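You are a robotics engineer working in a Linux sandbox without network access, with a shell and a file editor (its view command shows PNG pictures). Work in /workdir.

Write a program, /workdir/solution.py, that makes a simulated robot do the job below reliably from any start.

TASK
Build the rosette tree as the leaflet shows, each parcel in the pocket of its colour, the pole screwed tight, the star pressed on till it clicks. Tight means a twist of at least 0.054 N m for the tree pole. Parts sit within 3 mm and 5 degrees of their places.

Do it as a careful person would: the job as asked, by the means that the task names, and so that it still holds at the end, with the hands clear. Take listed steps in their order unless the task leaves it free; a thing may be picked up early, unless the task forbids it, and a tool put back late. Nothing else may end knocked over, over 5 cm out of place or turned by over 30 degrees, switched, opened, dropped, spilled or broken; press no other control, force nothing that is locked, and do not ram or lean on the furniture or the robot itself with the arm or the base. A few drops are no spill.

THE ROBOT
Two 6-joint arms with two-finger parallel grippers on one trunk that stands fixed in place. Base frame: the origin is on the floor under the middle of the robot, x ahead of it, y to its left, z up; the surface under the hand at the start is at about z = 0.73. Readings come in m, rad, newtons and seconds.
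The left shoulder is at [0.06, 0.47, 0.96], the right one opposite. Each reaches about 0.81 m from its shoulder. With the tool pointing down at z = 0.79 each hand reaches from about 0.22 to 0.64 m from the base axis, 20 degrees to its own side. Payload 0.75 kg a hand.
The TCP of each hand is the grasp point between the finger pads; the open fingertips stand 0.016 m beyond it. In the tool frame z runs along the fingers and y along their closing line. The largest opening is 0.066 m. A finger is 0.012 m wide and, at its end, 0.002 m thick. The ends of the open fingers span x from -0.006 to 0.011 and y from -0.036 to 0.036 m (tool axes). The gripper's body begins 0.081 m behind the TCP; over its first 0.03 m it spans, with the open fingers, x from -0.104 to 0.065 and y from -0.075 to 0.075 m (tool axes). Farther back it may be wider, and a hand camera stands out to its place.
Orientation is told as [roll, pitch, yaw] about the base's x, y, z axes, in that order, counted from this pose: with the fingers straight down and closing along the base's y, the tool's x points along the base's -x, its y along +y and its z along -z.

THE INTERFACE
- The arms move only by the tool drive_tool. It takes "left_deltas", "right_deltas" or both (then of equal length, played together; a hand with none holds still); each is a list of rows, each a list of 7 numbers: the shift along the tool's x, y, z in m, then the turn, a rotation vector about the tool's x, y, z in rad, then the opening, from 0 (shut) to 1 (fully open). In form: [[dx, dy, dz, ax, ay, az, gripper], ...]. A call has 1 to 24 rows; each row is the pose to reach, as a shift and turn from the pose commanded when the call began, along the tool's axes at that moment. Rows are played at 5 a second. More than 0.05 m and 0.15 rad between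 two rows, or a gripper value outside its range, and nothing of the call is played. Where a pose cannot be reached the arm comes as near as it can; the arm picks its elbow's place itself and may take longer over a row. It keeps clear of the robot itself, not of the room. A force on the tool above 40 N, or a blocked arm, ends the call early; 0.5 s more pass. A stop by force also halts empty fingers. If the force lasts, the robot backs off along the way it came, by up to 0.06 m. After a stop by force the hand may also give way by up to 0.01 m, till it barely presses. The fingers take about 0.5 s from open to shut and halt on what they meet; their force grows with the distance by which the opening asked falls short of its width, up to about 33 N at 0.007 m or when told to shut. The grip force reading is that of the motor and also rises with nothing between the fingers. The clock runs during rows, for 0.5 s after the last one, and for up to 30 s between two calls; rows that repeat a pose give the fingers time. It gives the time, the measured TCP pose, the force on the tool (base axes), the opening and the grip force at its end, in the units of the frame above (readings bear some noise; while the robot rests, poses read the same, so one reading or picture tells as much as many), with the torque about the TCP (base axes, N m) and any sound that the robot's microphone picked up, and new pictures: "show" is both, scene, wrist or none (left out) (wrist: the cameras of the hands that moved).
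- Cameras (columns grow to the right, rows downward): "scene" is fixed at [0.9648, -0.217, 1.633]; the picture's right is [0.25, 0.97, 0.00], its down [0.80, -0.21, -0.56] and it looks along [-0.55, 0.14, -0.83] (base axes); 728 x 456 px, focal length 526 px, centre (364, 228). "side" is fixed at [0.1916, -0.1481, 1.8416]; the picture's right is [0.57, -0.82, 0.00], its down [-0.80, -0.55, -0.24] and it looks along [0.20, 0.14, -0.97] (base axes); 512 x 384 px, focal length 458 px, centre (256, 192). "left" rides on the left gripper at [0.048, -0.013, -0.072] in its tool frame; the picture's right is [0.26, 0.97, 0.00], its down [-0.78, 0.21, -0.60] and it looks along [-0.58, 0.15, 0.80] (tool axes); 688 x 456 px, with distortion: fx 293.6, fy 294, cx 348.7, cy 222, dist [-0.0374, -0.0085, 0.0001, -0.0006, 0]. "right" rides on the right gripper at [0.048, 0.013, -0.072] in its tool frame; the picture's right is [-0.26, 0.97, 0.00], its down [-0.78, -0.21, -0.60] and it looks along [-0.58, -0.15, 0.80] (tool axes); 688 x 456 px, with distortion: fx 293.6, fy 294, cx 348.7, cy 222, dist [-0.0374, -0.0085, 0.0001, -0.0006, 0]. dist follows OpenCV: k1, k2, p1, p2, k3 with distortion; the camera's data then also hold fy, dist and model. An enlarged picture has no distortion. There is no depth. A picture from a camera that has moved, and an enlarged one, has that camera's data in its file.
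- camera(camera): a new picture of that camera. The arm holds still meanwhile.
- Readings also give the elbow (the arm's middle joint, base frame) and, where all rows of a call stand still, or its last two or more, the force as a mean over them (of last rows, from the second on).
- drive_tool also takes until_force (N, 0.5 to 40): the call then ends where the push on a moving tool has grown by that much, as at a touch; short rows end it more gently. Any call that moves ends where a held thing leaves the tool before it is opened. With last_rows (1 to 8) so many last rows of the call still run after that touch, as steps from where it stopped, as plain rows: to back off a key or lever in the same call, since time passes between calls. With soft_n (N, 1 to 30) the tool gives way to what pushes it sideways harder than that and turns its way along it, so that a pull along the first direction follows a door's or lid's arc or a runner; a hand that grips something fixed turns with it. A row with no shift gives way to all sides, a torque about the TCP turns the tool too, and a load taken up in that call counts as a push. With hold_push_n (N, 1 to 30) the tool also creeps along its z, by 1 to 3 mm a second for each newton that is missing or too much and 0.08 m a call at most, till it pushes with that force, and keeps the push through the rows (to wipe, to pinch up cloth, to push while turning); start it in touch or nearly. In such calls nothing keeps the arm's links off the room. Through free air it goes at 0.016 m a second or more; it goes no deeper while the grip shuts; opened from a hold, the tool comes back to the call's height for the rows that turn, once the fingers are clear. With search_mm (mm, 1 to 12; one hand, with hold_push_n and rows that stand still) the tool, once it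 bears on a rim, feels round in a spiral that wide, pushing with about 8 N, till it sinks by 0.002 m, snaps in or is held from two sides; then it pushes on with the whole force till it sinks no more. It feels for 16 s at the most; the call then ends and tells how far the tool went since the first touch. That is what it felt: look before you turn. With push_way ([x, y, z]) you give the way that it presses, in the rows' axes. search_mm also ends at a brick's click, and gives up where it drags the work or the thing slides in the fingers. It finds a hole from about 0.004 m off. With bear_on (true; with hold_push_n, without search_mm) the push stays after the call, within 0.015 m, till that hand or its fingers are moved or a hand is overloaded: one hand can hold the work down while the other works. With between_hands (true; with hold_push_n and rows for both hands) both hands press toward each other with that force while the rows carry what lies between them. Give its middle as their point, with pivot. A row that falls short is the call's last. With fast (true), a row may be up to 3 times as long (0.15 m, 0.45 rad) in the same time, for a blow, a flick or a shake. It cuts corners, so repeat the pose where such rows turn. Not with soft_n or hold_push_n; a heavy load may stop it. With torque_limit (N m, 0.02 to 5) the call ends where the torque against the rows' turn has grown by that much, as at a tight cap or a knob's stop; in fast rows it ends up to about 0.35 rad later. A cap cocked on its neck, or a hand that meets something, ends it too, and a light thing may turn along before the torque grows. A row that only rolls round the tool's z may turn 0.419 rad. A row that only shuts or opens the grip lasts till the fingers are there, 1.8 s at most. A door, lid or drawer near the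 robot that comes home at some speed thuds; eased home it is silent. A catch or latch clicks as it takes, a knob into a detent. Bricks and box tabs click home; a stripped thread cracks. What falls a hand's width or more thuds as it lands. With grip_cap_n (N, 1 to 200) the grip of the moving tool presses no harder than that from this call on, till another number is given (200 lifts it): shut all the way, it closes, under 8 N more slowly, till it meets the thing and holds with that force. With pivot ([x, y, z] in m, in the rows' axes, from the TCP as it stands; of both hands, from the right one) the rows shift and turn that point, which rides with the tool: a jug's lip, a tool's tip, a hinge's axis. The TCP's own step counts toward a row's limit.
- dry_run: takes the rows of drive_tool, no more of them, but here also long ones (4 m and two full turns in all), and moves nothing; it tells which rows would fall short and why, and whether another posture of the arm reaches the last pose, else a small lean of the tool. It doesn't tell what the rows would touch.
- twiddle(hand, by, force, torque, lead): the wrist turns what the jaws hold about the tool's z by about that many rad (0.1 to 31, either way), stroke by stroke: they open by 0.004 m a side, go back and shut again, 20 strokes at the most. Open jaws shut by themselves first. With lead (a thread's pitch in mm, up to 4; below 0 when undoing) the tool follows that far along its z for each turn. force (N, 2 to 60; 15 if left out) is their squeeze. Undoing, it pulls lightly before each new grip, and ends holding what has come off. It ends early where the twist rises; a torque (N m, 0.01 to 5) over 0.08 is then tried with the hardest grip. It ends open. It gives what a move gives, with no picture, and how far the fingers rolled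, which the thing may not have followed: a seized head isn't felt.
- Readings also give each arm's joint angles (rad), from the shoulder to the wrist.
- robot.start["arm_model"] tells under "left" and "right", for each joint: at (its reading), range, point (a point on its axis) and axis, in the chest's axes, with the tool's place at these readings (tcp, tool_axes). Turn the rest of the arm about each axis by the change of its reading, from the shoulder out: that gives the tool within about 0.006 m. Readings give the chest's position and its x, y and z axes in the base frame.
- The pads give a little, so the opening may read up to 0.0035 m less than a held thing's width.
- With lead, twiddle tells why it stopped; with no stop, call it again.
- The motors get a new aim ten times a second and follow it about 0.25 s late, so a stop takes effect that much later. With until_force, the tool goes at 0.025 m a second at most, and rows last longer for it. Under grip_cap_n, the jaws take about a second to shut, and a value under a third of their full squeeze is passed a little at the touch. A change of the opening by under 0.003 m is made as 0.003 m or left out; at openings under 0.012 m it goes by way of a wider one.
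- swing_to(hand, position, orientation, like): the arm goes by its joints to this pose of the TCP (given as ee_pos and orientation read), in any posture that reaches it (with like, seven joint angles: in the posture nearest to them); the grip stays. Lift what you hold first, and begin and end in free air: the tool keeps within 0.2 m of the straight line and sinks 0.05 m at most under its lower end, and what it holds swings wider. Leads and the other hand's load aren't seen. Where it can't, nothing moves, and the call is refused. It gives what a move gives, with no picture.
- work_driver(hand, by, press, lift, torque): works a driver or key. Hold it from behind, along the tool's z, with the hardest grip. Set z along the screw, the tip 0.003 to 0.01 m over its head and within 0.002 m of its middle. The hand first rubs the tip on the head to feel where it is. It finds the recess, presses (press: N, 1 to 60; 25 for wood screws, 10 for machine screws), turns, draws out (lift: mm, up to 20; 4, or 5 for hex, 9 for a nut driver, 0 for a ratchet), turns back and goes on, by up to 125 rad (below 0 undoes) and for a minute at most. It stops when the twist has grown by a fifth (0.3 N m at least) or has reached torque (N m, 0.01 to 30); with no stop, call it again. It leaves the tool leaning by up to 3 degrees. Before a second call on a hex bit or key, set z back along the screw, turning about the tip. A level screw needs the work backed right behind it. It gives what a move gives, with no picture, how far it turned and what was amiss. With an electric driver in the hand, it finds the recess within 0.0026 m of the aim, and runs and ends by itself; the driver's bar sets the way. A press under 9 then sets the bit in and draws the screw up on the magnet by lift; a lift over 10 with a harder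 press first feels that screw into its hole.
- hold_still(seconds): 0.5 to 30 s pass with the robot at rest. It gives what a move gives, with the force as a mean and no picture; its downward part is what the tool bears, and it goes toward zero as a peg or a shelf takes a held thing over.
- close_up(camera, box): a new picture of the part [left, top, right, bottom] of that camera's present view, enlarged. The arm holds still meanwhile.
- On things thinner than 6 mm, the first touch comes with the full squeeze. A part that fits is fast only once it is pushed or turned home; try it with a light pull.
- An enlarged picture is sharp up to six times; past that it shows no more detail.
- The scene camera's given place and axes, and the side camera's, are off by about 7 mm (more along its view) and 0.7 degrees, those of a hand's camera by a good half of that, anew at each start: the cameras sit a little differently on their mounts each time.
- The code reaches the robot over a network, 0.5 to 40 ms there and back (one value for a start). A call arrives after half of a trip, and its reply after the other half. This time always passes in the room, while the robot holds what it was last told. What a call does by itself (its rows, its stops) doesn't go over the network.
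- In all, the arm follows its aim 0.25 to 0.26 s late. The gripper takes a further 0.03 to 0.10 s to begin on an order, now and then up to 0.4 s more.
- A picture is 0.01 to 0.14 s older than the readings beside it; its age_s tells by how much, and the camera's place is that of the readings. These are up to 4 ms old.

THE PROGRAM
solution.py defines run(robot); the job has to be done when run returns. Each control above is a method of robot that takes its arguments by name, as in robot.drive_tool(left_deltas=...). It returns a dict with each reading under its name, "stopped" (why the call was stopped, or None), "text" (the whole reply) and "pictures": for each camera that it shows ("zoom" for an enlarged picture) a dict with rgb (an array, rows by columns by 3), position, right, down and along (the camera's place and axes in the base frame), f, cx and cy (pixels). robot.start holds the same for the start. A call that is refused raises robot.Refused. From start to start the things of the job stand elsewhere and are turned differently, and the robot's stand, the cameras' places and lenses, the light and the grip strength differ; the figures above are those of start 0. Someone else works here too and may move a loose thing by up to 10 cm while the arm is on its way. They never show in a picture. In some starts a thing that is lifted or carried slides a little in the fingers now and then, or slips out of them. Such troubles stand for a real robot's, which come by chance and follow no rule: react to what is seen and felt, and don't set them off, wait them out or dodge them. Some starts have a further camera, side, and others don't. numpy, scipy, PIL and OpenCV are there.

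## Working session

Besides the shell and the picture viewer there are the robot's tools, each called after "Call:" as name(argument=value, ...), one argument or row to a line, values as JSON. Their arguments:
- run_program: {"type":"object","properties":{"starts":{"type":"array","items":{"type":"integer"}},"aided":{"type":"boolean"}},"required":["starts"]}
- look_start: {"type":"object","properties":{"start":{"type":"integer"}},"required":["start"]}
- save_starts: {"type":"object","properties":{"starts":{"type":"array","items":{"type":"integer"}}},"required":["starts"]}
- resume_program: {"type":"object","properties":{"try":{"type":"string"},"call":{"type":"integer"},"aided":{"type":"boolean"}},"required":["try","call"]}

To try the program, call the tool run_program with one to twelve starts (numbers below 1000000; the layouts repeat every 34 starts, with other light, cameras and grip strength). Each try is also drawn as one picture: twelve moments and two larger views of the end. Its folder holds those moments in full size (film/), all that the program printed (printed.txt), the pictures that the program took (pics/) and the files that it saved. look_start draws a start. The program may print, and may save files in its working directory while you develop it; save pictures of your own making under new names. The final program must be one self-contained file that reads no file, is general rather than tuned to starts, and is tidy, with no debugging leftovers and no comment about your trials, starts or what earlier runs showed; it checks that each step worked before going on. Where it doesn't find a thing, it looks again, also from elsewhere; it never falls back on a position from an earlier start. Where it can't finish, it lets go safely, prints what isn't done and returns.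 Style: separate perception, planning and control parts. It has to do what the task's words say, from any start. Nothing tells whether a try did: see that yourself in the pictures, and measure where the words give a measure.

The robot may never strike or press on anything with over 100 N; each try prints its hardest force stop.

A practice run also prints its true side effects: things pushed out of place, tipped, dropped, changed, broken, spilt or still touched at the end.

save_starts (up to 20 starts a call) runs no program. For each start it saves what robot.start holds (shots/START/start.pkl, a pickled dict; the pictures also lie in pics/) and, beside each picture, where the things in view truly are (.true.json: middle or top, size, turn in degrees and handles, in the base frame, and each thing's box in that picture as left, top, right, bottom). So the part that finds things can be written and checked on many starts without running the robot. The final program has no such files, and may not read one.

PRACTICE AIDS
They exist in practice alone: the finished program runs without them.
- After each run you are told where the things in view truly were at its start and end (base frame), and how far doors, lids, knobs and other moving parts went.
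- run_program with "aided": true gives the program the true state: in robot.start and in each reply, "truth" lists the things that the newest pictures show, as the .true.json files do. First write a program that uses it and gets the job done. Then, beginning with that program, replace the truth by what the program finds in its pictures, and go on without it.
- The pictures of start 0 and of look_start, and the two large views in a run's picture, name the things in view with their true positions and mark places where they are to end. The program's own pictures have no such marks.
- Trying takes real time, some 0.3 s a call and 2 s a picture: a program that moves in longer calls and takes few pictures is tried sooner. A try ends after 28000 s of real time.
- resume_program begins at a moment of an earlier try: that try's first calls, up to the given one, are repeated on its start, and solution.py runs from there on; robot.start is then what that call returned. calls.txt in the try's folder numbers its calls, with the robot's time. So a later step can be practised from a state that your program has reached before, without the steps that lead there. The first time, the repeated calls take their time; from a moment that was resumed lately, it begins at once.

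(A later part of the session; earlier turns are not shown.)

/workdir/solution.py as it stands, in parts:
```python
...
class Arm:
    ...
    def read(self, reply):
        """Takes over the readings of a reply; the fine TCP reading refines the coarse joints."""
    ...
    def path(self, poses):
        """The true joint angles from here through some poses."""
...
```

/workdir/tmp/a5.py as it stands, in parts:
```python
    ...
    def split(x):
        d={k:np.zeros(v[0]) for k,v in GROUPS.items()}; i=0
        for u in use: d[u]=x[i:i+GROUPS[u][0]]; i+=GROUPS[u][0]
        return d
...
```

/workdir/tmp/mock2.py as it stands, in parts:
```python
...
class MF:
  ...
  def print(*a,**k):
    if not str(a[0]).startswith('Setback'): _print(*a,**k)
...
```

Call:
run_program(
  starts=[419,420,421,422,423,424,425,426,427,428,416,433],
)

```text
start 419: the program ran to its end; ended at 2121 s after 1582 calls; force stops 0; side effects: none; picture: runs/070_start419/film.png
truly, at the start (base frame, m): red toy parcel middle [0.307, -0.022, 0.751], turned 82.0 degrees; blue toy parcel middle [0.366, 0.05, 0.751], turned -135.0 degrees; red toy parcel middle [0.507, 0.083, 0.751], turned -26.0 degrees; blue toy parcel middle [0.359, -0.054, 0.751], turned 130.0 degrees; tree trunk middle [0.562, 0.115, 0.764], turned -136.0 degrees; giant green rosette middle [0.637, 0.317, 0.751], turned -112.0 degrees; red spacer bead middle [0.322, 0.29, 0.744], turned 147.0 degrees; huge cream rosette middle [0.572, -0.349, 0.751], turned -60.0 degrees; red spacer bead middle [0.528, 0.196, 0.744], turned 49.0 degrees; large green rosette middle [0.492, -0.167, 0.75], turned -90.0 degrees; red spacer bead middle [0.416, 0.261, 0.744], turned -80.0 degrees; medium cream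 rosette middle [0.438, 0.375, 0.746], turned -178.0 degrees; red spacer bead middle [0.413, 0.081, 0.744], turned -95.0 degrees; small green rosette middle [0.424, -0.371, 0.747], turned -156.0 degrees; red spacer bead middle [0.434, -0.015, 0.744], turned -159.0 degrees; little cream rosette middle [0.397, 0.166, 0.749], turned -1.0 degrees
truly, at the end (base frame, m): red toy parcel middle [0.557, -0.045, 0.765], turned 89.0 degrees; blue toy parcel middle [0.558, 0.025, 0.765], turned -1.0 degrees; red toy parcel middle [0.487, 0.026, 0.765], turned -1.0 degrees; blue toy parcel middle [0.487, -0.045, 0.765], turned 179.0 degrees; tree trunk middle [0.522, -0.009, 0.786], turned -117.0 degrees; giant green rosette middle [0.523, -0.01, 0.814], turned -143.0 degrees; red spacer bead middle [0.522, -0.009, 0.831], turned 128.0 degrees; huge cream rosette middle [0.522, -0.01, 0.839], turned 16.0 degrees; red spacer bead middle [0.523, -0.01, 0.93], turned 38.0 degrees; large green rosette middle [0.522, -0.01, 0.864], turned -82.0 degrees; red spacer bead middle [0.522, -0.01, 0.855], turned -134.0 degrees; medium cream rosette middle [0.522, -0.01, 0.889], turned 144.0 degrees; red spacer bead middle [0.522, -0.01, 0.88], turned -42.0 degrees; small green rosette middle [0.522, -0.01, 0.914], turned -127.0 degrees; red spacer bead middle [0.522, -0.01, 0.955], turned 157.0 degrees; little cream rosette middle [0.522, -0.01, 0.94], turned 16.0 degrees
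Setback: the pole's stud does not go into the base.
The pole is screwed in with about 0.125 N m.
Setback: the left arm cannot swing there.
The tree is built.

start 420: the program ran to its end; ended at 2229 s after 1665 calls; force stops 0; side effects: none; picture: runs/070_start420/film.png
truly, at the start (base frame, m): red toy parcel middle [0.327, -0.159, 0.751], turned 47.0 degrees; blue toy parcel middle [0.317, -0.027, 0.751], turned 49.0 degrees; red toy parcel middle [0.317, -0.091, 0.751], turned 102.0 degrees; blue toy parcel middle [0.322, -0.257, 0.751], turned 43.0 degrees; tree trunk middle [0.609, 0.052, 0.764], turned -48.0 degrees; giant green rosette middle [0.604, 0.219, 0.751], turned -171.0 degrees; red spacer bead middle [0.374, 0.179, 0.744], turned 117.0 degrees; huge cream rosette middle [0.622, -0.462, 0.75], turned -15.0 degrees; red spacer bead middle [0.299, 0.143, 0.744], turned -100.0 degrees; large green rosette middle [0.492, -0.267, 0.75], turned -90.0 degrees; red spacer bead middle [0.415, 0.249, 0.735], turned 86.0 degrees; medium cream rosette middle [0.497, 0.062, 0.75], turned 143.0 degrees; red spacer bead middle [0.397, -0.021, 0.744], turned -48.0 degrees; small green rosette middle [0.457, -0.379, 0.75], turned 175.0 degrees; red spacer bead middle [0.412, -0.11, 0.744], turned -90.0 degrees; little cream rosette middle [0.47, 0.172, 0.749], turned 1.0 degrees
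truly, at the end (base frame, m): red toy parcel middle [0.486, -0.075, 0.765], turned -90.0 degrees; blue toy parcel middle [0.486, -0.146, 0.765], turned 0.0 degrees; red toy parcel middle [0.557, -0.146, 0.765], turned 90.0 degrees; blue toy parcel middle [0.557, -0.074, 0.765], turned 90.0 degrees; tree trunk middle [0.522, -0.111, 0.786], turned -35.0 degrees; giant green rosette middle [0.522, -0.11, 0.814], turned 173.0 degrees; huge cream rosette middle [0.522, -0.11, 0.839], turned 54.0 degrees; red spacer bead middle [0.522, -0.111, 0.856], turned -126.0 degrees; large green rosette middle [0.521, -0.111, 0.864], turned -68.0 degrees; medium cream rosette middle [0.522, -0.111, 0.889], turned -161.0 degrees; red spacer bead middle [0.521, -0.11, 0.905], turned 37.0 degrees; small green rosette middle [0.522, -0.11, 0.914], turned 172.0 degrees; red spacer bead middle [0.521, -0.111, 0.88], turned -50.0 degrees; little cream rosette middle [0.521, -0.111, 0.94], turned -36.0 degrees; red spacer bead middle [0.521, -0.111, 0.831], turned -176.0 degrees; tiny green rosette middle [0.521, -0.11, 0.965], turned -52.0 degrees
Setback: the blue parcel does not lie as it was seen.
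Setback: the pole's stud does not go into the base.
The pole is screwed in with about 0.125 N m.
Setback: the red bead has shifted.
The tree is built.

start 421: the program ran to its end; ended at 2047 s after 1540 calls; force stops 0; side effects: none; picture: runs/070_start421/film.png
truly, at the start (base frame, m): red toy parcel middle [0.429, -0.184, 0.751], turned -2.0 degrees; blue toy parcel middle [0.314, -0.006, 0.751], turned 120.0 degrees; red toy parcel middle [0.326, -0.095, 0.751], turned -82.0 degrees; blue toy parcel middle [0.375, -0.131, 0.751], turned 168.0 degrees; tree trunk middle [0.588, 0.08, 0.764], turned 101.0 degrees; giant green rosette middle [0.588, 0.208, 0.751], turned 131.0 degrees; red spacer bead middle [0.3, 0.144, 0.744], turned 54.0 degrees; huge cream rosette middle [0.587, -0.38, 0.751], turned -90.0 degrees; red spacer bead middle [0.403, 0.264, 0.735], turned -73.0 degrees; large green rosette middle [0.492, -0.267, 0.75], turned -90.0 degrees; red spacer bead middle [0.326, 0.04, 0.744], turned -22.0 degrees; medium cream rosette middle [0.509, 0.047, 0.75], turned 81.0 degrees; red spacer bead middle [0.403, 0.008, 0.744], turned -82.0 degrees; small green rosette middle [0.442, -0.4, 0.75], turned -90.0 degrees; red spacer bead middle [0.434, -0.046, 0.744], turned 25.0 degrees; little cream rosette middle [0.4, 0.125, 0.749], turned -167.0 degrees
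truly, at the end (base frame, m): red toy parcel middle [0.557, -0.146, 0.765], turned -1.0 degrees; blue toy parcel middle [0.558, -0.074, 0.765], turned -1.0 degrees; red toy parcel middle [0.488, -0.073, 0.765], turned 179.0 degrees; blue toy parcel middle [0.486, -0.145, 0.765], turned 89.0 degrees; tree trunk middle [0.522, -0.11, 0.786], turned 92.0 degrees; giant green rosette middle [0.522, -0.11, 0.814], turned 117.0 degrees; red spacer bead middle [0.522, -0.11, 0.905], turned -7.0 degrees; huge cream rosette middle [0.522, -0.11, 0.839], turned -51.0 degrees; red spacer bead middle [0.522, -0.11, 0.955], turned -53.0 degrees; large green rosette middle [0.522, -0.11, 0.864], turned -22.0 degrees; red spacer bead middle [0.522, -0.11, 0.88], turned -121.0 degrees; medium cream rosette middle [0.522, -0.11, 0.889], turned 141.0 degrees; red spacer bead middle [0.522, -0.11, 0.856], turned -18.0 degrees; small green rosette middle [0.522, -0.11, 0.914], turned -99.0 degrees; red spacer bead middle [0.522, -0.11, 0.93], turned 104.0 degrees; little cream rosette middle [0.522, -0.11, 0.94], turned -146.0 degrees
Setback: the blue parcel does not go into its pocket.
The pole is screwed in with about 0.126 N m.
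The tree is built.

start 422: the program ran to its end; ended at 1998 s after 1510 calls; force stops 0; side effects: none; picture: runs/070_start422/film.png
truly, at the start (base frame, m): red toy parcel middle [0.425, -0.051, 0.751], turned -11.0 degrees; blue toy parcel middle [0.355, 0.032, 0.751], turned -7.0 degrees; red toy parcel middle [0.308, 0.039, 0.751], turned -149.0 degrees; blue toy parcel middle [0.308, -0.125, 0.751], turned -74.0 degrees; tree trunk middle [0.59, 0.123, 0.764], turned 51.0 degrees; giant green rosette middle [0.602, 0.304, 0.751], turned 144.0 degrees; red spacer bead middle [0.361, 0.262, 0.744], turned 171.0 degrees; huge cream rosette middle [0.593, -0.314, 0.751], turned -61.0 degrees; red spacer bead middle [0.351, 0.123, 0.744], turned -149.0 degrees; large green rosette middle [0.492, -0.167, 0.75], turned -90.0 degrees; red spacer bead middle [0.332, 0.313, 0.744], turned -134.0 degrees; medium cream rosette middle [0.448, 0.203, 0.75], turned -94.0 degrees; red spacer bead middle [0.298, -0.02, 0.744], turned -67.0 degrees; small green rosette middle [0.396, -0.346, 0.75], turned -53.0 degrees; red spacer bead middle [0.412, -0.01, 0.744], turned -90.0 degrees; little cream rosette middle [0.401, 0.324, 0.749], turned 7.0 degrees
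truly, at the end (base frame, m): red toy parcel middle [0.486, 0.025, 0.765], turned -90.0 degrees; blue toy parcel middle [0.557, 0.025, 0.765], turned 0.0 degrees; red toy parcel middle [0.557, -0.046, 0.765], turned 180.0 degrees; blue toy parcel middle [0.486, -0.045, 0.765], turned -90.0 degrees; tree trunk middle [0.522, -0.011, 0.786], turned 99.0 degrees; giant green rosette middle [0.522, -0.01, 0.814], turned 125.0 degrees; huge cream rosette middle [0.521, -0.011, 0.839], turned -38.0 degrees; large green rosette middle [0.521, -0.01, 0.864], turned -84.0 degrees; medium cream rosette middle [0.521, -0.01, 0.889], turned -142.0 degrees; red spacer bead middle [0.521, -0.011, 0.88], turned -83.0 degrees; small green rosette middle [0.522, -0.01, 0.914], turned -59.0 degrees; red spacer bead middle [0.521, -0.011, 0.955], turned -22.0 degrees; little cream rosette middle [0.521, -0.01, 0.94], turned 12.0 degrees; red spacer bead middle [0.521, -0.01, 0.856], turned -39.0 degrees; tiny green rosette middle [0.521, -0.01, 0.965], turned 125.0 degrees; tree pole middle [0.521, -0.01, 0.872], turned -34.0 degrees
The pole is screwed in with about 0.094 N m.
The tree is built.

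start 423: the program ran to its end; ended at 1967 s after 1474 calls; force stops 0; side effects: none; picture: runs/070_start423/film.png
truly, at the start (base frame, m): red toy parcel middle [0.334, -0.242, 0.751], turned -81.0 degrees; blue toy parcel middle [0.306, 0.049, 0.751], turned 122.0 degrees; red toy parcel middle [0.303, -0.029, 0.751], turned -155.0 degrees; blue toy parcel middle [0.427, -0.092, 0.751], turned 5.0 degrees; tree trunk middle [0.6, 0.08, 0.764], turned 38.0 degrees; giant green rosette middle [0.61, 0.271, 0.751], turned 174.0 degrees; red spacer bead middle [0.383, 0.105, 0.744], turned -14.0 degrees; huge cream rosette middle [0.571, -0.366, 0.751], turned 96.0 degrees; red spacer bead middle [0.407, 0.185, 0.744], turned -176.0 degrees; large green rosette middle [0.492, -0.217, 0.75], turned -90.0 degrees; red spacer bead middle [0.331, 0.271, 0.744], turned -8.0 degrees; medium cream rosette middle [0.492, 0.09, 0.75], turned -90.0 degrees; red spacer bead middle [0.379, -0.065, 0.744], turned -105.0 degrees; small green rosette middle [0.442, -0.35, 0.75], turned -90.0 degrees; red spacer bead middle [0.417, 0.05, 0.744], turned 156.0 degrees; little cream rosette middle [0.444, 0.293, 0.748], turned -43.0 degrees
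truly, at the end (base frame, m): red toy parcel middle [0.487, -0.024, 0.765], turned -91.0 degrees; blue toy parcel middle [0.558, -0.025, 0.765], turned -1.0 degrees; red toy parcel middle [0.557, -0.096, 0.765], turned 179.0 degrees; blue toy parcel middle [0.486, -0.095, 0.765], turned -1.0 degrees; tree trunk middle [0.522, -0.06, 0.786], turned 18.0 degrees; giant green rosette middle [0.522, -0.061, 0.814], turned 141.0 degrees; red spacer bead middle [0.522, -0.06, 0.855], turned -8.0 degrees; huge cream rosette middle [0.522, -0.06, 0.839], turned 82.0 degrees; red spacer bead middle [0.522, -0.06, 0.93], turned 150.0 degrees; large green rosette middle [0.522, -0.061, 0.864], turned -118.0 degrees; red spacer bead middle [0.523, -0.06, 0.955], turned 4.0 degrees; medium cream rosette middle [0.522, -0.06, 0.889], turned -86.0 degrees; red spacer bead middle [0.522, -0.06, 0.831], turned -156.0 degrees; small green rosette middle [0.522, -0.06, 0.914], turned -87.0 degrees; red spacer bead middle [0.522, -0.061, 0.88], turned 170.0 degrees; little cream rosette middle [0.522, -0.06, 0.94], turned -54.0 degrees
The pole is screwed in with about 0.125 N m.
The tree is built.

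start 424: the program ran to its end; ended at 2077 s after 1542 calls; force stops 0; side effects: none; picture: runs/070_start424/film.png
truly, at the start (base frame, m): red toy parcel middle [0.297, -0.091, 0.751], turned -99.0 degrees; blue toy parcel middle [0.355, -0.017, 0.751], turned -114.0 degrees; red toy parcel middle [0.297, -0.028, 0.751], turned -85.0 degrees; blue toy parcel middle [0.357, -0.266, 0.751], turned -91.0 degrees; tree trunk middle [0.557, 0.04, 0.764], turned -90.0 degrees; giant green rosette middle [0.532, 0.202, 0.751], turned -90.0 degrees; red spacer bead middle [0.417, 0.339, 0.735], turned 95.0 degrees; huge cream rosette middle [0.547, -0.411, 0.75], turned 6.0 degrees; red spacer bead middle [0.263, 0.102, 0.744], turned 139.0 degrees; large green rosette middle [0.442, -0.217, 0.75], turned -90.0 degrees; red spacer bead middle [0.281, 0.309, 0.735], turned 30.0 degrees; medium cream rosette middle [0.364, 0.084, 0.75], turned 72.0 degrees; red spacer bead middle [0.241, -0.013, 0.741], turned -146.0 degrees; small green rosette middle [0.408, -0.374, 0.75], turned 24.0 degrees; red spacer bead middle [0.362, -0.06, 0.744], turned -90.0 degrees; little cream rosette middle [0.375, 0.247, 0.749], turned 5.0 degrees
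truly, at the end (base frame, m): red toy parcel middle [0.437, -0.024, 0.765], turned -1.0 degrees; blue toy parcel middle [0.436, -0.095, 0.765], turned 179.0 degrees; red toy parcel middle [0.507, -0.095, 0.765], turned -91.0 degrees; blue toy parcel middle [0.508, -0.025, 0.765], turned 179.0 degrees; tree trunk middle [0.472, -0.059, 0.786], turned -97.0 degrees; giant green rosette middle [0.472, -0.059, 0.814], turned -96.0 degrees; red spacer bead middle [0.472, -0.059, 0.831], turned 39.0 degrees; huge cream rosette middle [0.472, -0.06, 0.839], turned -7.0 degrees; red spacer bead middle [0.472, -0.06, 0.855], turned 160.0 degrees; large green rosette middle [0.472, -0.06, 0.864], turned -110.0 degrees; red spacer bead middle [0.472, -0.06, 0.88], turned 38.0 degrees; medium cream rosette middle [0.472, -0.06, 0.889], turned 126.0 degrees; red spacer bead middle [0.472, -0.059, 0.955], turned 66.0 degrees; small green rosette middle [0.472, -0.06, 0.914], turned 44.0 degrees; red spacer bead middle [0.472, -0.06, 0.93], turned -56.0 degrees; little cream rosette middle [0.472, -0.06, 0.94], turned -9.0 degrees
The pole is screwed in with about 0.125 N m.
Setback: the red bead has shifted.
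The tree is built.

start 425: the program ran to its end; ended at 2335 s after 1744 calls; force stops 0; side effects: none; picture: runs/070_start425/film.png
truly, at the start (base frame, m): red toy parcel middle [0.347, -0.141, 0.751], turned -99.0 degrees; blue toy parcel middle [0.311, -0.031, 0.751], turned -139.0 degrees; red toy parcel middle [0.467, -0.007, 0.751], turned 25.0 degrees; blue toy parcel middle [0.421, -0.13, 0.751], turned 2.0 degrees; tree trunk middle [0.603, 0.055, 0.764], turned 147.0 degrees; giant green rosette middle [0.627, 0.21, 0.751], turned -138.0 degrees; red spacer bead middle [0.421, 0.018, 0.744], turned 114.0 degrees; huge cream rosette middle [0.642, -0.44, 0.751], turned 98.0 degrees; red spacer bead middle [0.475, 0.304, 0.735], turned 81.0 degrees; large green rosette middle [0.492, -0.267, 0.75], turned -90.0 degrees; red spacer bead middle [0.336, 0.101, 0.744], turned -178.0 degrees; medium cream rosette middle [0.456, 0.127, 0.75], turned -168.0 degrees; red spacer bead middle [0.62, -0.096, 0.744], turned -21.0 degrees; small green rosette middle [0.509, -0.444, 0.75], turned 81.0 degrees; red spacer bead middle [0.361, -0.099, 0.744], turned -168.0 degrees; little cream rosette middle [0.342, 0.28, 0.74], turned -135.0 degrees
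truly, at the end (base frame, m): red toy parcel middle [0.557, -0.146, 0.765], turned 179.0 degrees; blue toy parcel middle [0.486, -0.145, 0.765], turned 179.0 degrees; red toy parcel middle [0.487, -0.074, 0.765], turned -1.0 degrees; blue toy parcel middle [0.557, -0.075, 0.765], turned -1.0 degrees; tree trunk middle [0.522, -0.11, 0.786], turned 143.0 degrees; giant green rosette middle [0.522, -0.11, 0.814], turned -163.0 degrees; red spacer bead middle [0.522, -0.11, 0.93], turned 171.0 degrees; huge cream rosette middle [0.521, -0.11, 0.839], turned -173.0 degrees; large green rosette middle [0.521, -0.11, 0.864], turned -66.0 degrees; red spacer bead middle [0.522, -0.11, 0.905], turned 119.0 degrees; medium cream rosette middle [0.522, -0.11, 0.889], turned 153.0 degrees; red spacer bead middle [0.521, -0.11, 0.856], turned 6.0 degrees; small green rosette middle [0.522, -0.11, 0.914], turned 82.0 degrees; red spacer bead middle [0.521, -0.11, 0.831], turned -154.0 degrees; little cream rosette middle [0.522, -0.11, 0.94], turned -131.0 degrees; red spacer bead middle [0.522, -0.109, 0.88], turned 128.0 degrees
Setback: the red bead does not lie as it was seen.
Setback: the blue parcel does not go into its pocket.
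Setback: the fingers do not get round the red parcel.
The pole is screwed in with about 0.122 N m.
Setback: the giant green rosette is not in the hand.
The tree is built.

start 426: the program ran to its end; ended at 2095 s after 1535 calls; force stops 0; side effects: none; picture: runs/070_start426/film.png
truly, at the start (base frame, m): red toy parcel middle [0.354, -0.067, 0.751], turned -88.0 degrees; blue toy parcel middle [0.42, 0.133, 0.751], turned 157.0 degrees; red toy parcel middle [0.376, 0.042, 0.751], turned -147.0 degrees; blue toy parcel middle [0.458, -0.041, 0.751], turned 131.0 degrees; tree trunk middle [0.625, 0.15, 0.764], turned 153.0 degrees; giant green rosette middle [0.718, 0.347, 0.751], turned 161.0 degrees; red spacer bead middle [0.419, 0.304, 0.744], turned -75.0 degrees; huge cream rosette middle [0.638, -0.302, 0.751], turned -2.0 degrees; red spacer bead middle [0.459, 0.26, 0.744], turned -50.0 degrees; large green rosette middle [0.542, -0.117, 0.75], turned -90.0 degrees; red spacer bead middle [0.567, 0.369, 0.744], turned -82.0 degrees; medium cream rosette middle [0.54, 0.282, 0.75], turned 78.0 degrees; red spacer bead middle [0.364, 0.127, 0.744], turned 170.0 degrees; small green rosette middle [0.491, -0.336, 0.746], turned -178.0 degrees; red spacer bead middle [0.478, 0.068, 0.744], turned -60.0 degrees; little cream rosette middle [0.433, 0.446, 0.74], turned -126.0 degrees
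truly, at the end (base frame, m): red toy parcel middle [0.537, 0.075, 0.765], turned 0.0 degrees; blue toy parcel middle [0.608, 0.075, 0.765], turned -90.0 degrees; red toy parcel middle [0.607, 0.003, 0.765], turned -90.0 degrees; blue toy parcel middle [0.537, 0.004, 0.765], turned -180.0 degrees; tree trunk middle [0.571, 0.039, 0.786], turned -148.0 degrees; giant green rosette middle [0.572, 0.04, 0.814], turned -172.0 degrees; red spacer bead middle [0.572, 0.04, 0.855], turned -60.0 degrees; huge cream rosette middle [0.572, 0.039, 0.839], turned 51.0 degrees; red spacer bead middle [0.572, 0.04, 0.88], turned -37.0 degrees; large green rosette middle [0.572, 0.04, 0.864], turned -128.0 degrees; red spacer bead middle [0.572, 0.039, 0.905], turned -63.0 degrees; medium cream rosette middle [0.572, 0.04, 0.889], turned 98.0 degrees; red spacer bead middle [0.572, 0.039, 0.831], turned -152.0 degrees; small green rosette middle [0.572, 0.039, 0.914], turned -156.0 degrees; red spacer bead middle [0.572, 0.039, 0.93], turned -102.0 degrees; little cream rosette middle [0.572, 0.04, 0.94], turned 164.0 degrees
The pole is screwed in with about 0.116 N m.
The tree is built.

start 427: the program ran to its end; ended at 2125 s after 1585 calls; force stops 0; side effects: none; picture: runs/070_start427/film.png
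truly, at the start (base frame, m): red toy parcel middle [0.323, -0.167, 0.751], turned -60.0 degrees; blue toy parcel middle [0.535, 0.087, 0.751], turned 106.0 degrees; red toy parcel middle [0.402, 0.029, 0.751], turned 129.0 degrees; blue toy parcel middle [0.389, -0.213, 0.751], turned -114.0 degrees; tree trunk middle [0.594, 0.139, 0.764], turned -130.0 degrees; giant green rosette middle [0.601, 0.311, 0.751], turned 15.0 degrees; red spacer bead middle [0.302, 0.209, 0.744], turned 173.0 degrees; huge cream rosette middle [0.638, -0.331, 0.751], turned 162.0 degrees; red spacer bead middle [0.384, 0.326, 0.744], turned 23.0 degrees; large green rosette middle [0.518, -0.144, 0.75], turned 178.0 degrees; red spacer bead middle [0.489, 0.128, 0.744], turned -137.0 degrees; medium cream rosette middle [0.417, 0.243, 0.75], turned -101.0 degrees; red spacer bead middle [0.413, 0.087, 0.744], turned 69.0 degrees; small green rosette middle [0.38, -0.304, 0.75], turned 105.0 degrees; red spacer bead middle [0.304, -0.004, 0.744], turned -8.0 degrees; little cream rosette middle [0.47, 0.355, 0.746], turned -87.0 degrees
truly, at the end (base frame, m): red toy parcel middle [0.557, -0.046, 0.765], turned 179.0 degrees; blue toy parcel middle [0.558, 0.025, 0.765], turned 179.0 degrees; red toy parcel middle [0.487, 0.026, 0.765], turned 89.0 degrees; blue toy parcel middle [0.486, -0.045, 0.765], turned -1.0 degrees; tree trunk middle [0.522, -0.01, 0.786], turned -83.0 degrees; giant green rosette middle [0.522, -0.01, 0.814], turned -91.0 degrees; red spacer bead middle [0.522, -0.01, 0.855], turned 170.0 degrees; huge cream rosette middle [0.522, -0.01, 0.839], turned -134.0 degrees; red spacer bead middle [0.522, -0.01, 0.831], turned -24.0 degrees; large green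 rosette middle [0.522, -0.01, 0.864], turned 129.0 degrees; red spacer bead middle [0.522, -0.01, 0.955], turned -96.0 degrees; medium cream rosette middle [0.522, -0.01, 0.889], turned -144.0 degrees; red spacer bead middle [0.522, -0.01, 0.88], turned 84.0 degrees; small green rosette middle [0.522, -0.01, 0.914], turned 143.0 degrees; red spacer bead middle [0.522, -0.01, 0.905], turned 6.0 degrees; little cream rosette middle [0.522, -0.01, 0.94], turned -143.0 degrees
Setback: the red parcel does not go into its pocket.
The pole is screwed in with about 0.102 N m.
Setback: the huge cream rosette is not in the hand.
The tree is built.

start 428: the program ran to its end; ended at 2117 s after 1528 calls; force stops 0; side effects: none; picture: runs/070_start428/film.png
truly, at the start (base frame, m): red toy parcel middle [0.398, -0.212, 0.751], turned -53.0 degrees; blue toy parcel middle [0.336, 0.028, 0.751], turned -133.0 degrees; red toy parcel middle [0.618, -0.019, 0.751], turned 65.0 degrees; blue toy parcel middle [0.308, -0.107, 0.751], turned -172.0 degrees; tree trunk middle [0.585, 0.097, 0.764], turned -33.0 degrees; giant green rosette middle [0.574, 0.286, 0.751], turned -87.0 degrees; red spacer bead middle [0.381, 0.289, 0.744], turned -164.0 degrees; huge cream rosette middle [0.587, -0.28, 0.751], turned -90.0 degrees; red spacer bead middle [0.299, 0.293, 0.744], turned 93.0 degrees; large green rosette middle [0.492, -0.167, 0.75], turned -90.0 degrees; red spacer bead middle [0.332, 0.241, 0.744], turned 149.0 degrees; medium cream rosette middle [0.442, 0.178, 0.75], turned 83.0 degrees; red spacer bead middle [0.304, 0.105, 0.744], turned -99.0 degrees; small green rosette middle [0.454, -0.345, 0.75], turned -134.0 degrees; red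 spacer bead middle [0.402, 0.015, 0.744], turned 72.0 degrees; little cream rosette middle [0.45, 0.325, 0.749], turned 157.0 degrees
truly, at the end (base frame, m): red toy parcel middle [0.557, -0.046, 0.765], turned 179.0 degrees; blue toy parcel middle [0.558, 0.025, 0.765], turned -1.0 degrees; red toy parcel middle [0.487, 0.026, 0.765], turned 89.0 degrees; blue toy parcel middle [0.486, -0.045, 0.765], turned 89.0 degrees; tree trunk middle [0.523, -0.01, 0.786], turned -6.0 degrees; giant green rosette middle [0.523, -0.01, 0.814], turned 174.0 degrees; red spacer bead middle [0.522, -0.009, 0.88], turned 153.0 degrees; huge cream rosette middle [0.522, -0.009, 0.839], turned -143.0 degrees; red spacer bead middle [0.523, -0.01, 0.905], turned 83.0 degrees; large green rosette middle [0.523, -0.009, 0.864], turned -142.0 degrees; red spacer bead middle [0.522, -0.01, 0.831], turned 129.0 degrees; medium cream rosette middle [0.522, -0.01, 0.889], turned 35.0 degrees; red spacer bead middle [0.523, -0.01, 0.855], turned -98.0 degrees; small green rosette middle [0.522, -0.01, 0.914], turned -144.0 degrees; red spacer bead middle [0.522, -0.01, 0.93], turned 114.0 degrees; little cream rosette middle [0.523, -0.01, 0.94], turned 127.0 degrees
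The pole is screwed in with about 0.128 N m.
The tree is built.

start 416: the program ran to its end; ended at 2104 s after 1536 calls; force stops 0; side effects: none; picture: runs/070_start416/film.png
truly, at the start (base frame, m): red toy parcel middle [0.4, -0.055, 0.751], turned -57.0 degrees; blue toy parcel middle [0.314, 0.113, 0.751], turned -72.0 degrees; red toy parcel middle [0.301, 0.001, 0.751], turned -59.0 degrees; blue toy parcel middle [0.624, -0.02, 0.751], turned -53.0 degrees; tree trunk middle [0.576, 0.132, 0.764], turned 25.0 degrees; giant green rosette middle [0.637, 0.313, 0.751], turned 76.0 degrees; red spacer bead middle [0.47, 0.341, 0.74], turned 163.0 degrees; huge cream rosette middle [0.585, -0.364, 0.75], turned 128.0 degrees; red spacer bead middle [0.37, 0.238, 0.744], turned 103.0 degrees; large green rosette middle [0.507, -0.175, 0.75], turned 171.0 degrees; red spacer bead middle [0.422, 0.349, 0.735], turned 46.0 degrees; medium cream rosette middle [0.428, 0.133, 0.75], turned -177.0 degrees; red spacer bead middle [0.505, 0.109, 0.744], turned 51.0 degrees; small green rosette middle [0.439, -0.333, 0.75], turned 79.0 degrees; red spacer bead middle [0.346, 0.057, 0.744], turned -22.0 degrees; little cream rosette middle [0.331, 0.306, 0.749], turned -75.0 degrees
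truly, at the end (base frame, m): red toy parcel middle [0.486, 0.026, 0.765], turned -90.0 degrees; blue toy parcel middle [0.557, 0.026, 0.765], turned -90.0 degrees; red toy parcel middle [0.557, -0.046, 0.765], turned 180.0 degrees; blue toy parcel middle [0.486, -0.046, 0.765], turned 180.0 degrees; tree trunk middle [0.521, -0.009, 0.786], turned 39.0 degrees; giant green rosette middle [0.521, -0.01, 0.814], turned 39.0 degrees; red spacer bead middle [0.521, -0.009, 0.905], turned 21.0 degrees; huge cream rosette middle [0.521, -0.01, 0.839], turned 127.0 degrees; red spacer bead middle [0.522, -0.01, 0.955], turned 107.0 degrees; large green rosette middle [0.521, -0.01, 0.864], turned -159.0 degrees; medium cream rosette middle [0.521, -0.009, 0.889], turned 128.0 degrees; red spacer bead middle [0.521, -0.01, 0.93], turned 115.0 degrees; small green rosette middle [0.521, -0.009, 0.914], turned 111.0 degrees; red spacer bead middle [0.522, -0.009, 0.856], turned -20.0 degrees; little cream rosette middle [0.522, -0.01, 0.94], turned -82.0 degrees; red spacer bead middle [0.522, -0.01, 0.831], turned -4.0 degrees
Setback: the blue parcel does not lie as it was seen.
The pole is screwed in with about 0.091 N m.
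The tree is built.

start 433: the program ran to its end; ended at 2046 s after 1533 calls; force stops 0; side effects: none; picture: runs/070_start433/film.png
truly, at the start (base frame, m): red toy parcel middle [0.412, -0.025, 0.751], turned -159.0 degrees; blue toy parcel middle [0.471, -0.007, 0.751], turned 164.0 degrees; red toy parcel middle [0.383, 0.041, 0.751], turned 94.0 degrees; blue toy parcel middle [0.368, -0.089, 0.751], turned -122.0 degrees; tree trunk middle [0.639, 0.382, 0.755], turned -37.0 degrees; giant green rosette middle [0.632, 0.252, 0.751], turned -90.0 degrees; red spacer bead middle [0.456, 0.141, 0.744], turned -147.0 degrees; huge cream rosette middle [0.721, -0.318, 0.751], turned -180.0 degrees; red spacer bead middle [0.352, 0.219, 0.744], turned 104.0 degrees; large green rosette middle [0.542, -0.167, 0.75], turned -90.0 degrees; red spacer bead middle [0.491, 0.376, 0.735], turned -87.0 degrees; medium cream rosette middle [0.542, 0.14, 0.75], turned -90.0 degrees; red spacer bead middle [0.358, -0.005, 0.744], turned 11.0 degrees; small green rosette middle [0.469, -0.345, 0.75], turned -60.0 degrees; red spacer bead middle [0.459, 0.053, 0.744], turned 47.0 degrees; little cream rosette middle [0.479, 0.305, 0.749], turned -132.0 degrees
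truly, at the end (base frame, m): red toy parcel middle [0.607, -0.047, 0.765], turned 180.0 degrees; blue toy parcel middle [0.536, -0.046, 0.765], turned 90.0 degrees; red toy parcel middle [0.537, 0.025, 0.765], turned 180.0 degrees; blue toy parcel middle [0.607, 0.025, 0.765], turned -90.0 degrees; tree trunk middle [0.572, -0.011, 0.786], turned -39.0 degrees; giant green rosette middle [0.572, -0.01, 0.814], turned -97.0 degrees; red spacer bead middle [0.572, -0.01, 0.955], turned -121.0 degrees; huge cream rosette middle [0.572, -0.011, 0.839], turned -175.0 degrees; red spacer bead middle [0.571, -0.011, 0.905], turned 128.0 degrees; large green rosette middle [0.572, -0.011, 0.864], turned -97.0 degrees; red spacer bead middle [0.572, -0.01, 0.93], turned -96.0 degrees; medium cream rosette middle [0.572, -0.011, 0.889], turned -55.0 degrees; red spacer bead middle [0.571, -0.01, 0.855], turned -5.0 degrees; small green rosette middle [0.571, -0.011, 0.914], turned -7.0 degrees; red spacer bead middle [0.572, -0.011, 0.88], turned 83.0 degrees; little cream rosette middle [0.572, -0.011, 0.94], turned -156.0 degrees
Setback: the red parcel does not go into its pocket.
The pole is screwed in with about 0.098 N m.
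The tree is built.
```

```bash
cd /workdir && ls runs/070_start419/film runs/070_start419 && ls runs/070_start419/pics | tail -4 && python3 - <<'E'
import cv2,numpy as np
S=[419,420,421,422,423,424,425,426,427,428,416,433]
import glob
ims=[]
for s in S:
    f=sorted(glob.glob(f'runs/070_start{s}/film/*.png')); 
    if s==419: print([(x,cv2.imread(x).shape) for x in f])
E
```

```text
runs/070_start419:
calls.txt
film
film.png
pics
printed.txt
solution.py

runs/070_start419/film:
00_0s.png
01_46s.png
02_121s.png
03_211s.png
04_322s.png
05_507s.png
06_740s.png
07_911s.png
08_1124s.png
09_1459s.png
10_1797s.png
11_2121s.png
993_zoom.json
993_zoom.png
998_zoom.json
998_zoom.png
[('runs/070_start419/film/00_0s.png', (400, 640, 3)), ('runs/070_start419/film/01_46s.png', (400, 640, 3)), ('runs/070_start419/film/02_121s.png', (400, 640, 3)), ('runs/070_start419/film/03_211s.png', (400, 640, 3)), ('runs/070_start419/film/04_322s.png', (400, 640, 3)), ('runs/070_start419/film/05_507s.png', (400, 640, 3)), ('runs/070_start419/film/06_740s.png', (400, 640, 3)), ('runs/070_start419/film/07_911s.png', (400, 640, 3)), ('runs/070_start419/film/08_1124s.png', (400, 640, 3)), ('runs/070_start419/film/09_1459s.png', (400, 640, 3)), ('runs/070_start419/film/10_1797s.png', (400, 640, 3)), ('runs/070_start419/film/11_2121s.png', (400, 640, 3))]
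```

```bash
cd /workdir && python3 - <<'E'
import cv2,numpy as np,glob,os
S=[419,420,421,422,423,424,425,426,427,428,416,433]
A,B=[],[]
for s in S:
    im=cv2.imread(sorted(glob.glob(f'runs/070_start{s}/film/*.png'))[-1])[40:330,170:500]
    im=cv2.resize(im,None,fx=1.3,fy=1.3,interpolation=cv2.INTER_CUBIC); cv2.putText(im,str(s),(5,22),0,0.8,(0,255,255),2); A.append(im)
    f=sorted(glob.glob(f'runs/070_start{s}/pics/*.png'),key=lambda f:int(os.path.basename(f).split('_')[0]))[-1]
    z=cv2.imread(f); z=cv2.resize(z,(429,284)); cv2.putText(z,f'{s} {os.path.basename(f)}',(5,22),0,0.6,(0,255,255),2); B.append(z)
    print(s,open(f'runs/070_start{s}/calls.txt').read().splitlines()[-1][:100])
cv2.imwrite('tmp/ends.png',np.vstack([np.hstack(A[i:i+4]) for i in (0,4,8)]))
cv2.imwrite('tmp/ends2.png',np.vstack([np.hstack(B[i:i+4]) for i in (0,4,8)]))
E
cmp solution.py runs/070_start419/solution.py && echo same
```

```text
419 1566 2121.2 s swing_to
420 1643 2228.7 s swing_to
421 1528 2047.4 s swing_to
422 1494 1998.1 s swing_to
423 1454 1966.9 s swing_to
424 1516 2077.1 s swing_to
425 1725 2335.2 s swing_to
426 1520 2094.5 s swing_to
427 1558 2124.8 s swing_to
428 1507 2116.8 s swing_to
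416 1515 2103.6 s swing_to
433 1517 2046.1 s swing_to
same
```

View /workdir/tmp/ends.png

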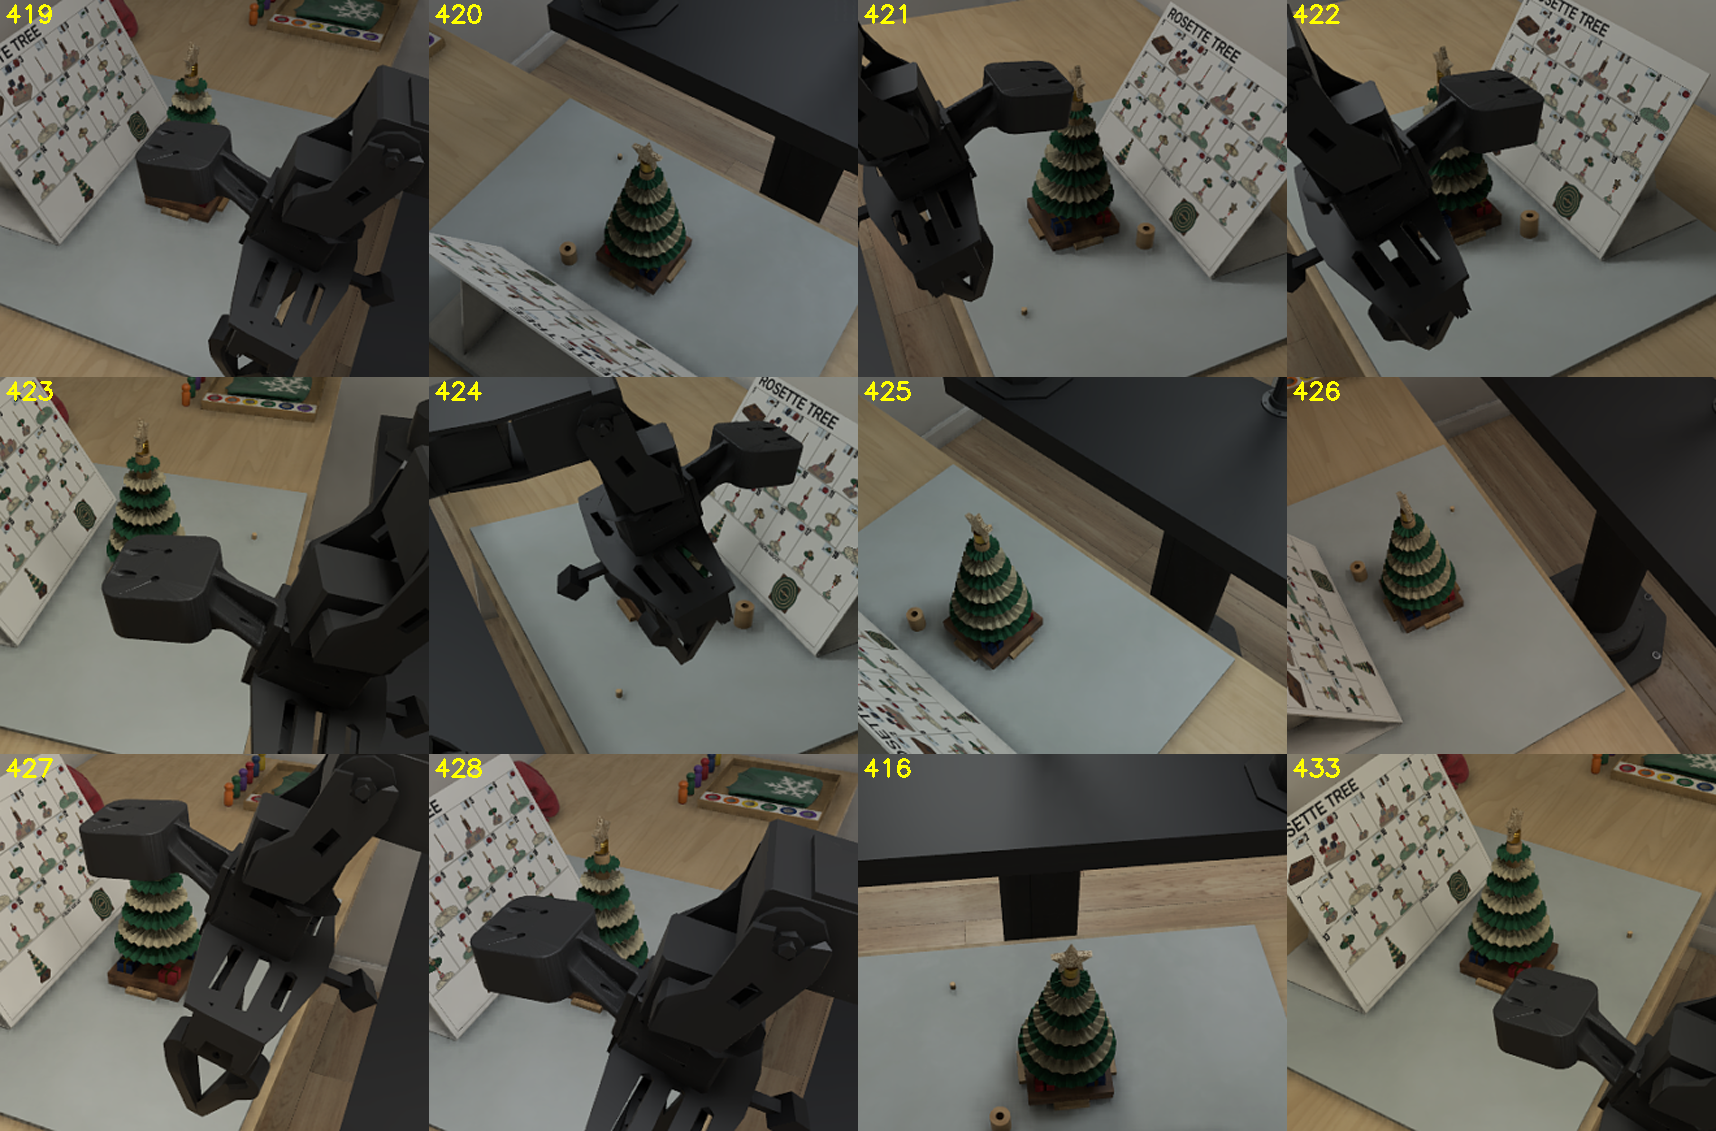

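View /workdir/tmp/ends2.png

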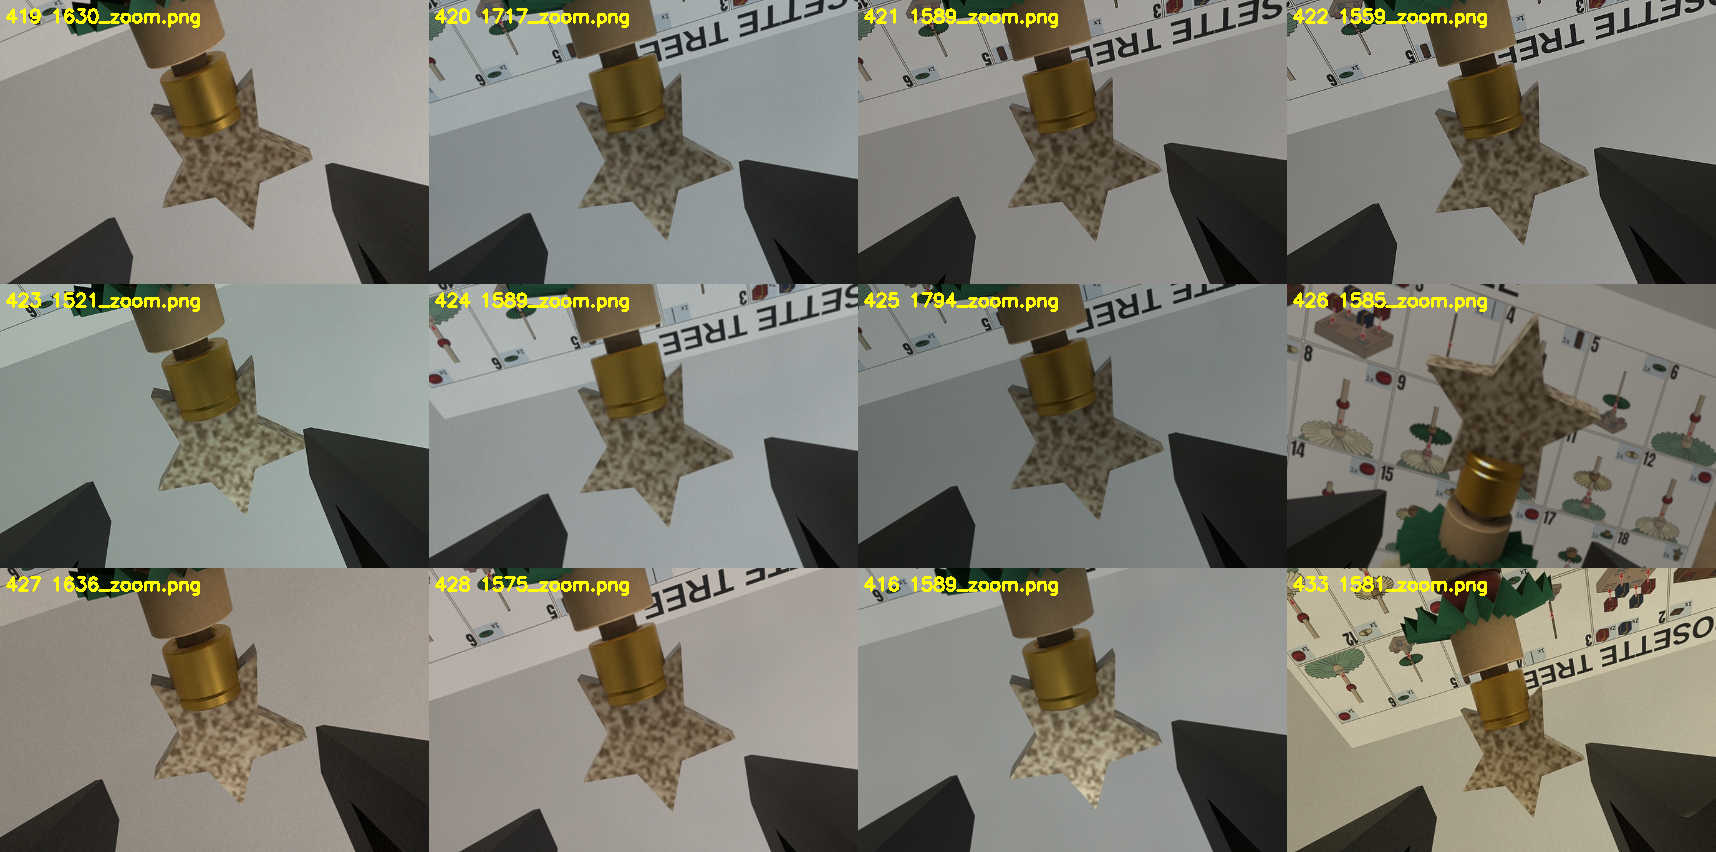

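```bash
cd /workdir && grep -n "def tighten" -A48 src/65_build.py; grep -n "def twin_stroke" -A32 src/55_choose.py; grep -n "def stroke" -A22 src/55_choose.py
```

```text
199:    def tighten(self, squeeze):
200-        """Turns the pole until the pads of both hands slip, where both can reach it; that doubles one hand's twist.
201-
202-        `squeeze` is the grip with which one hand has turned it so far.
203-        """
204-        pole, runs = self.scene.pole, self.planner.twin_stroke()
205-        if runs:
206-            for arm in self.arms.values():
207-                self.park(arm)
208-            centres = {run.arm: self.reach_round_pole(run) for run in runs}
209-            for arm in centres:
210-                arm.grip(0, rows=6, grip_cap_n=HARDEST_GRIP)
211-            arm.turn_with_mate(centres, -min(run.poses[1].gap(run.poses[-2])[1] for run in runs))
212-            squeeze = sum(arm.squeeze for arm in centres if arm.width > pole.slimmest)
213-            for run in runs:
214-                run.arm.grip(run.opening)
215-            for arm in centres:
216-                arm.line(backed_off(arm.pose), pace=0.6)
217-        twist = PAD_FRICTION * pole.radius * squeeze
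218-        if runs and twist < 1.35 * TIGHT:
219-            raise Trouble("the hands have no firm hold of the pole")
220-        print(f"The pole is screwed in with about {twist:.3f} N m{', which may not be tight' * bool(twist < TIGHT)}.")
221-        pole.placed, self.unfastened, self.rescues = True, None, 2
222-
223-    # ----- what goes onto the pole
224-
225-    def gauge_from_aside(self, arm, views):
226-        """The pose of the held part in pictures of the other hand."""
227-        part = arm.part
228-        pose, support = gauge_shown(part, views, arm.pose @ arm.hold, arm.hand, arm.width, self.scene.others(part))
229-        if support < 0.45:
230-            raise Askew(f"the {part.name} does not sit well in the hand")
231-        return pose
232-
233-    def watch_entry(self, arm, run):
234-        """Has the free hand measure the held part against the pole's top and stay there.
235-
236-        Gives the top's pose as the holding arm has to take it, and a means to see the part again from there.
237-        """
238-        scene, part, top, watcher = self.scene, arm.part, self.scene.pole.pose, arm.mate
239-        held, tall = arm.pose @ arm.hold, part.solid.quads[..., 2].max() - part.tip[2]
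240-        middle, radius = top.p + tall / 2 * UP, max(0.04 + tall / 2, part.radius)
241-        shown, screens = (part.gripped(arm.width, 0), held), [*scene.others(scene.pole), (part.solid, held)]
242-        tools = poses_facing(watcher, held.apply(part.tip), (1.1, 1.22, 1.34))
243-        stops = self.post_watcher(run, tools, [(POLE_TOP, top), shown], [shown])
244-        stops.sort(key=lambda q: abs(unit(watcher.links.forward(q).p - top.p) @ arm.pose.R[:, 1]))
245-        views = self.watch(watcher, stops, middle + 0.012 * UP, radius)
246-        changes = [bearings(view, POLE_TOP, top, 0.4, screens) for view in views]
247-        views = [view.moved(change) for view, change in zip(views, changes)]
117:    def twin_stroke(self):
118-        """The runs for a short turn of both hands at once round the standing pole; none if there is no room for it."""
119-        scene, pairs = self.scene, []
120-
121-        def short_stroke(arm, grasp, count):
122-            arcs = self.arcs(grasp.pose.inverse(), count)
123-            candidates = [[backed_off(arc[0]), *arc, backed_off(arc[-1])] for arc in arcs]
124-            run = best_run(arm, grasp, candidates, scene.ground(), apart)
125-            return run and run._replace(cost=run.cost + grasp.cost + 5 * (3 - count))
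126-
127-        for arms, levels in itertools.product(*map(itertools.permutations, (self.arms, scene.pole.twin_grasps))):
128-            runs, apart = [], scene.tree() + scene.things(scene.pole)
129-            for arm, grasps in zip(arms, levels):
130-                if run := cheapest(short_stroke(arm, grasp, count) for grasp in grasps for count in (3, 2)):
131-                    runs, apart = runs + [run], apart + [shape for q in run.joints for shape in arm_blocks(arm, q)]
132-            pairs += [runs] * (len(runs) == 2)
133-        return min(pairs, key=lambda runs: runs[0].cost + runs[1].cost, default=[])
134-
135-    def seating_costs(self, part):
136-        """What it costs to seat a part, for each arm and grasp with which that can be done."""
137-        return {(arm, grasp): run.cost for arm in self.arms for grasp in part.grasps
138-                if grasp.exact and (run := self.put(arm, part, grasp, grasp.pose.inverse()))}
139-
140-    def direct(self, part, lying, costs):
141-        """The best way to take a part so that it can go straight to its seat."""
142-        best = None
143-        for (arm, grasp), cost in sorted(costs.items(), key=lambda item: item[1] + item[0][1].cost):
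144-            if not best or cost + grasp.cost < best.cost:
145-                take = self.take(arm, part, grasp, lying)
146-                best = cheapest([best, take and Errand(take.cost + cost, part, take, None)])
147-        return best
148-
149-    def spots(self, part):
108:    def stroke(self, arm, grasp, hold):
109-        """The longest good turn of one hand round the standing pole."""
110-        scene = self.scene
111-        for count in range(7, 2, -1):
112-            candidates = [[arc[0].shifted(UP * 0.04), *arc] for arc in self.arcs(hold, count)]
113-            run = best_run(arm, grasp, candidates, scene.ground(), scene.tree() + scene.things(scene.pole))
114-            if run and run.cost < 15 - 1.5 * count:
115-                return run._replace(cost=run.cost + 1.5 * (7 - count))
116-
117-    def twin_stroke(self):
118-        """The runs for a short turn of both hands at once round the standing pole; none if there is no room for it."""
119-        scene, pairs = self.scene, []
120-
121-        def short_stroke(arm, grasp, count):
122-            arcs = self.arcs(grasp.pose.inverse(), count)
123-            candidates = [[backed_off(arc[0]), *arc, backed_off(arc[-1])] for arc in arcs]
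124-            run = best_run(arm, grasp, candidates, scene.ground(), apart)
125-            return run and run._replace(cost=run.cost + grasp.cost + 5 * (3 - count))
126-
127-        for arms, levels in itertools.product(*map(itertools.permutations, (self.arms, scene.pole.twin_grasps))):
128-            runs, apart = [], scene.tree() + scene.things(scene.pole)
129-            for arm, grasps in zip(arms, levels):
130-                if run := cheapest(short_stroke(arm, grasp, count) for grasp in grasps for count in (3, 2)):
```

```bash
cd /workdir && grep -n "not in the hand" -B12 src/60_crew.py | head -50; python3 - <<'E'
import cv2,numpy as np,glob,os
for s in (425,427):
    F=sorted(glob.glob(f'runs/070_start{s}/pics/*.png'),key=lambda f:int(os.path.basename(f).split('_')[0]))
    print(s,len(F),[os.path.basename(f)[:-4] for f in F if 'scene' in f])
E
```

```text
425 261 ['000_scene']
427 218 ['000_scene']
```

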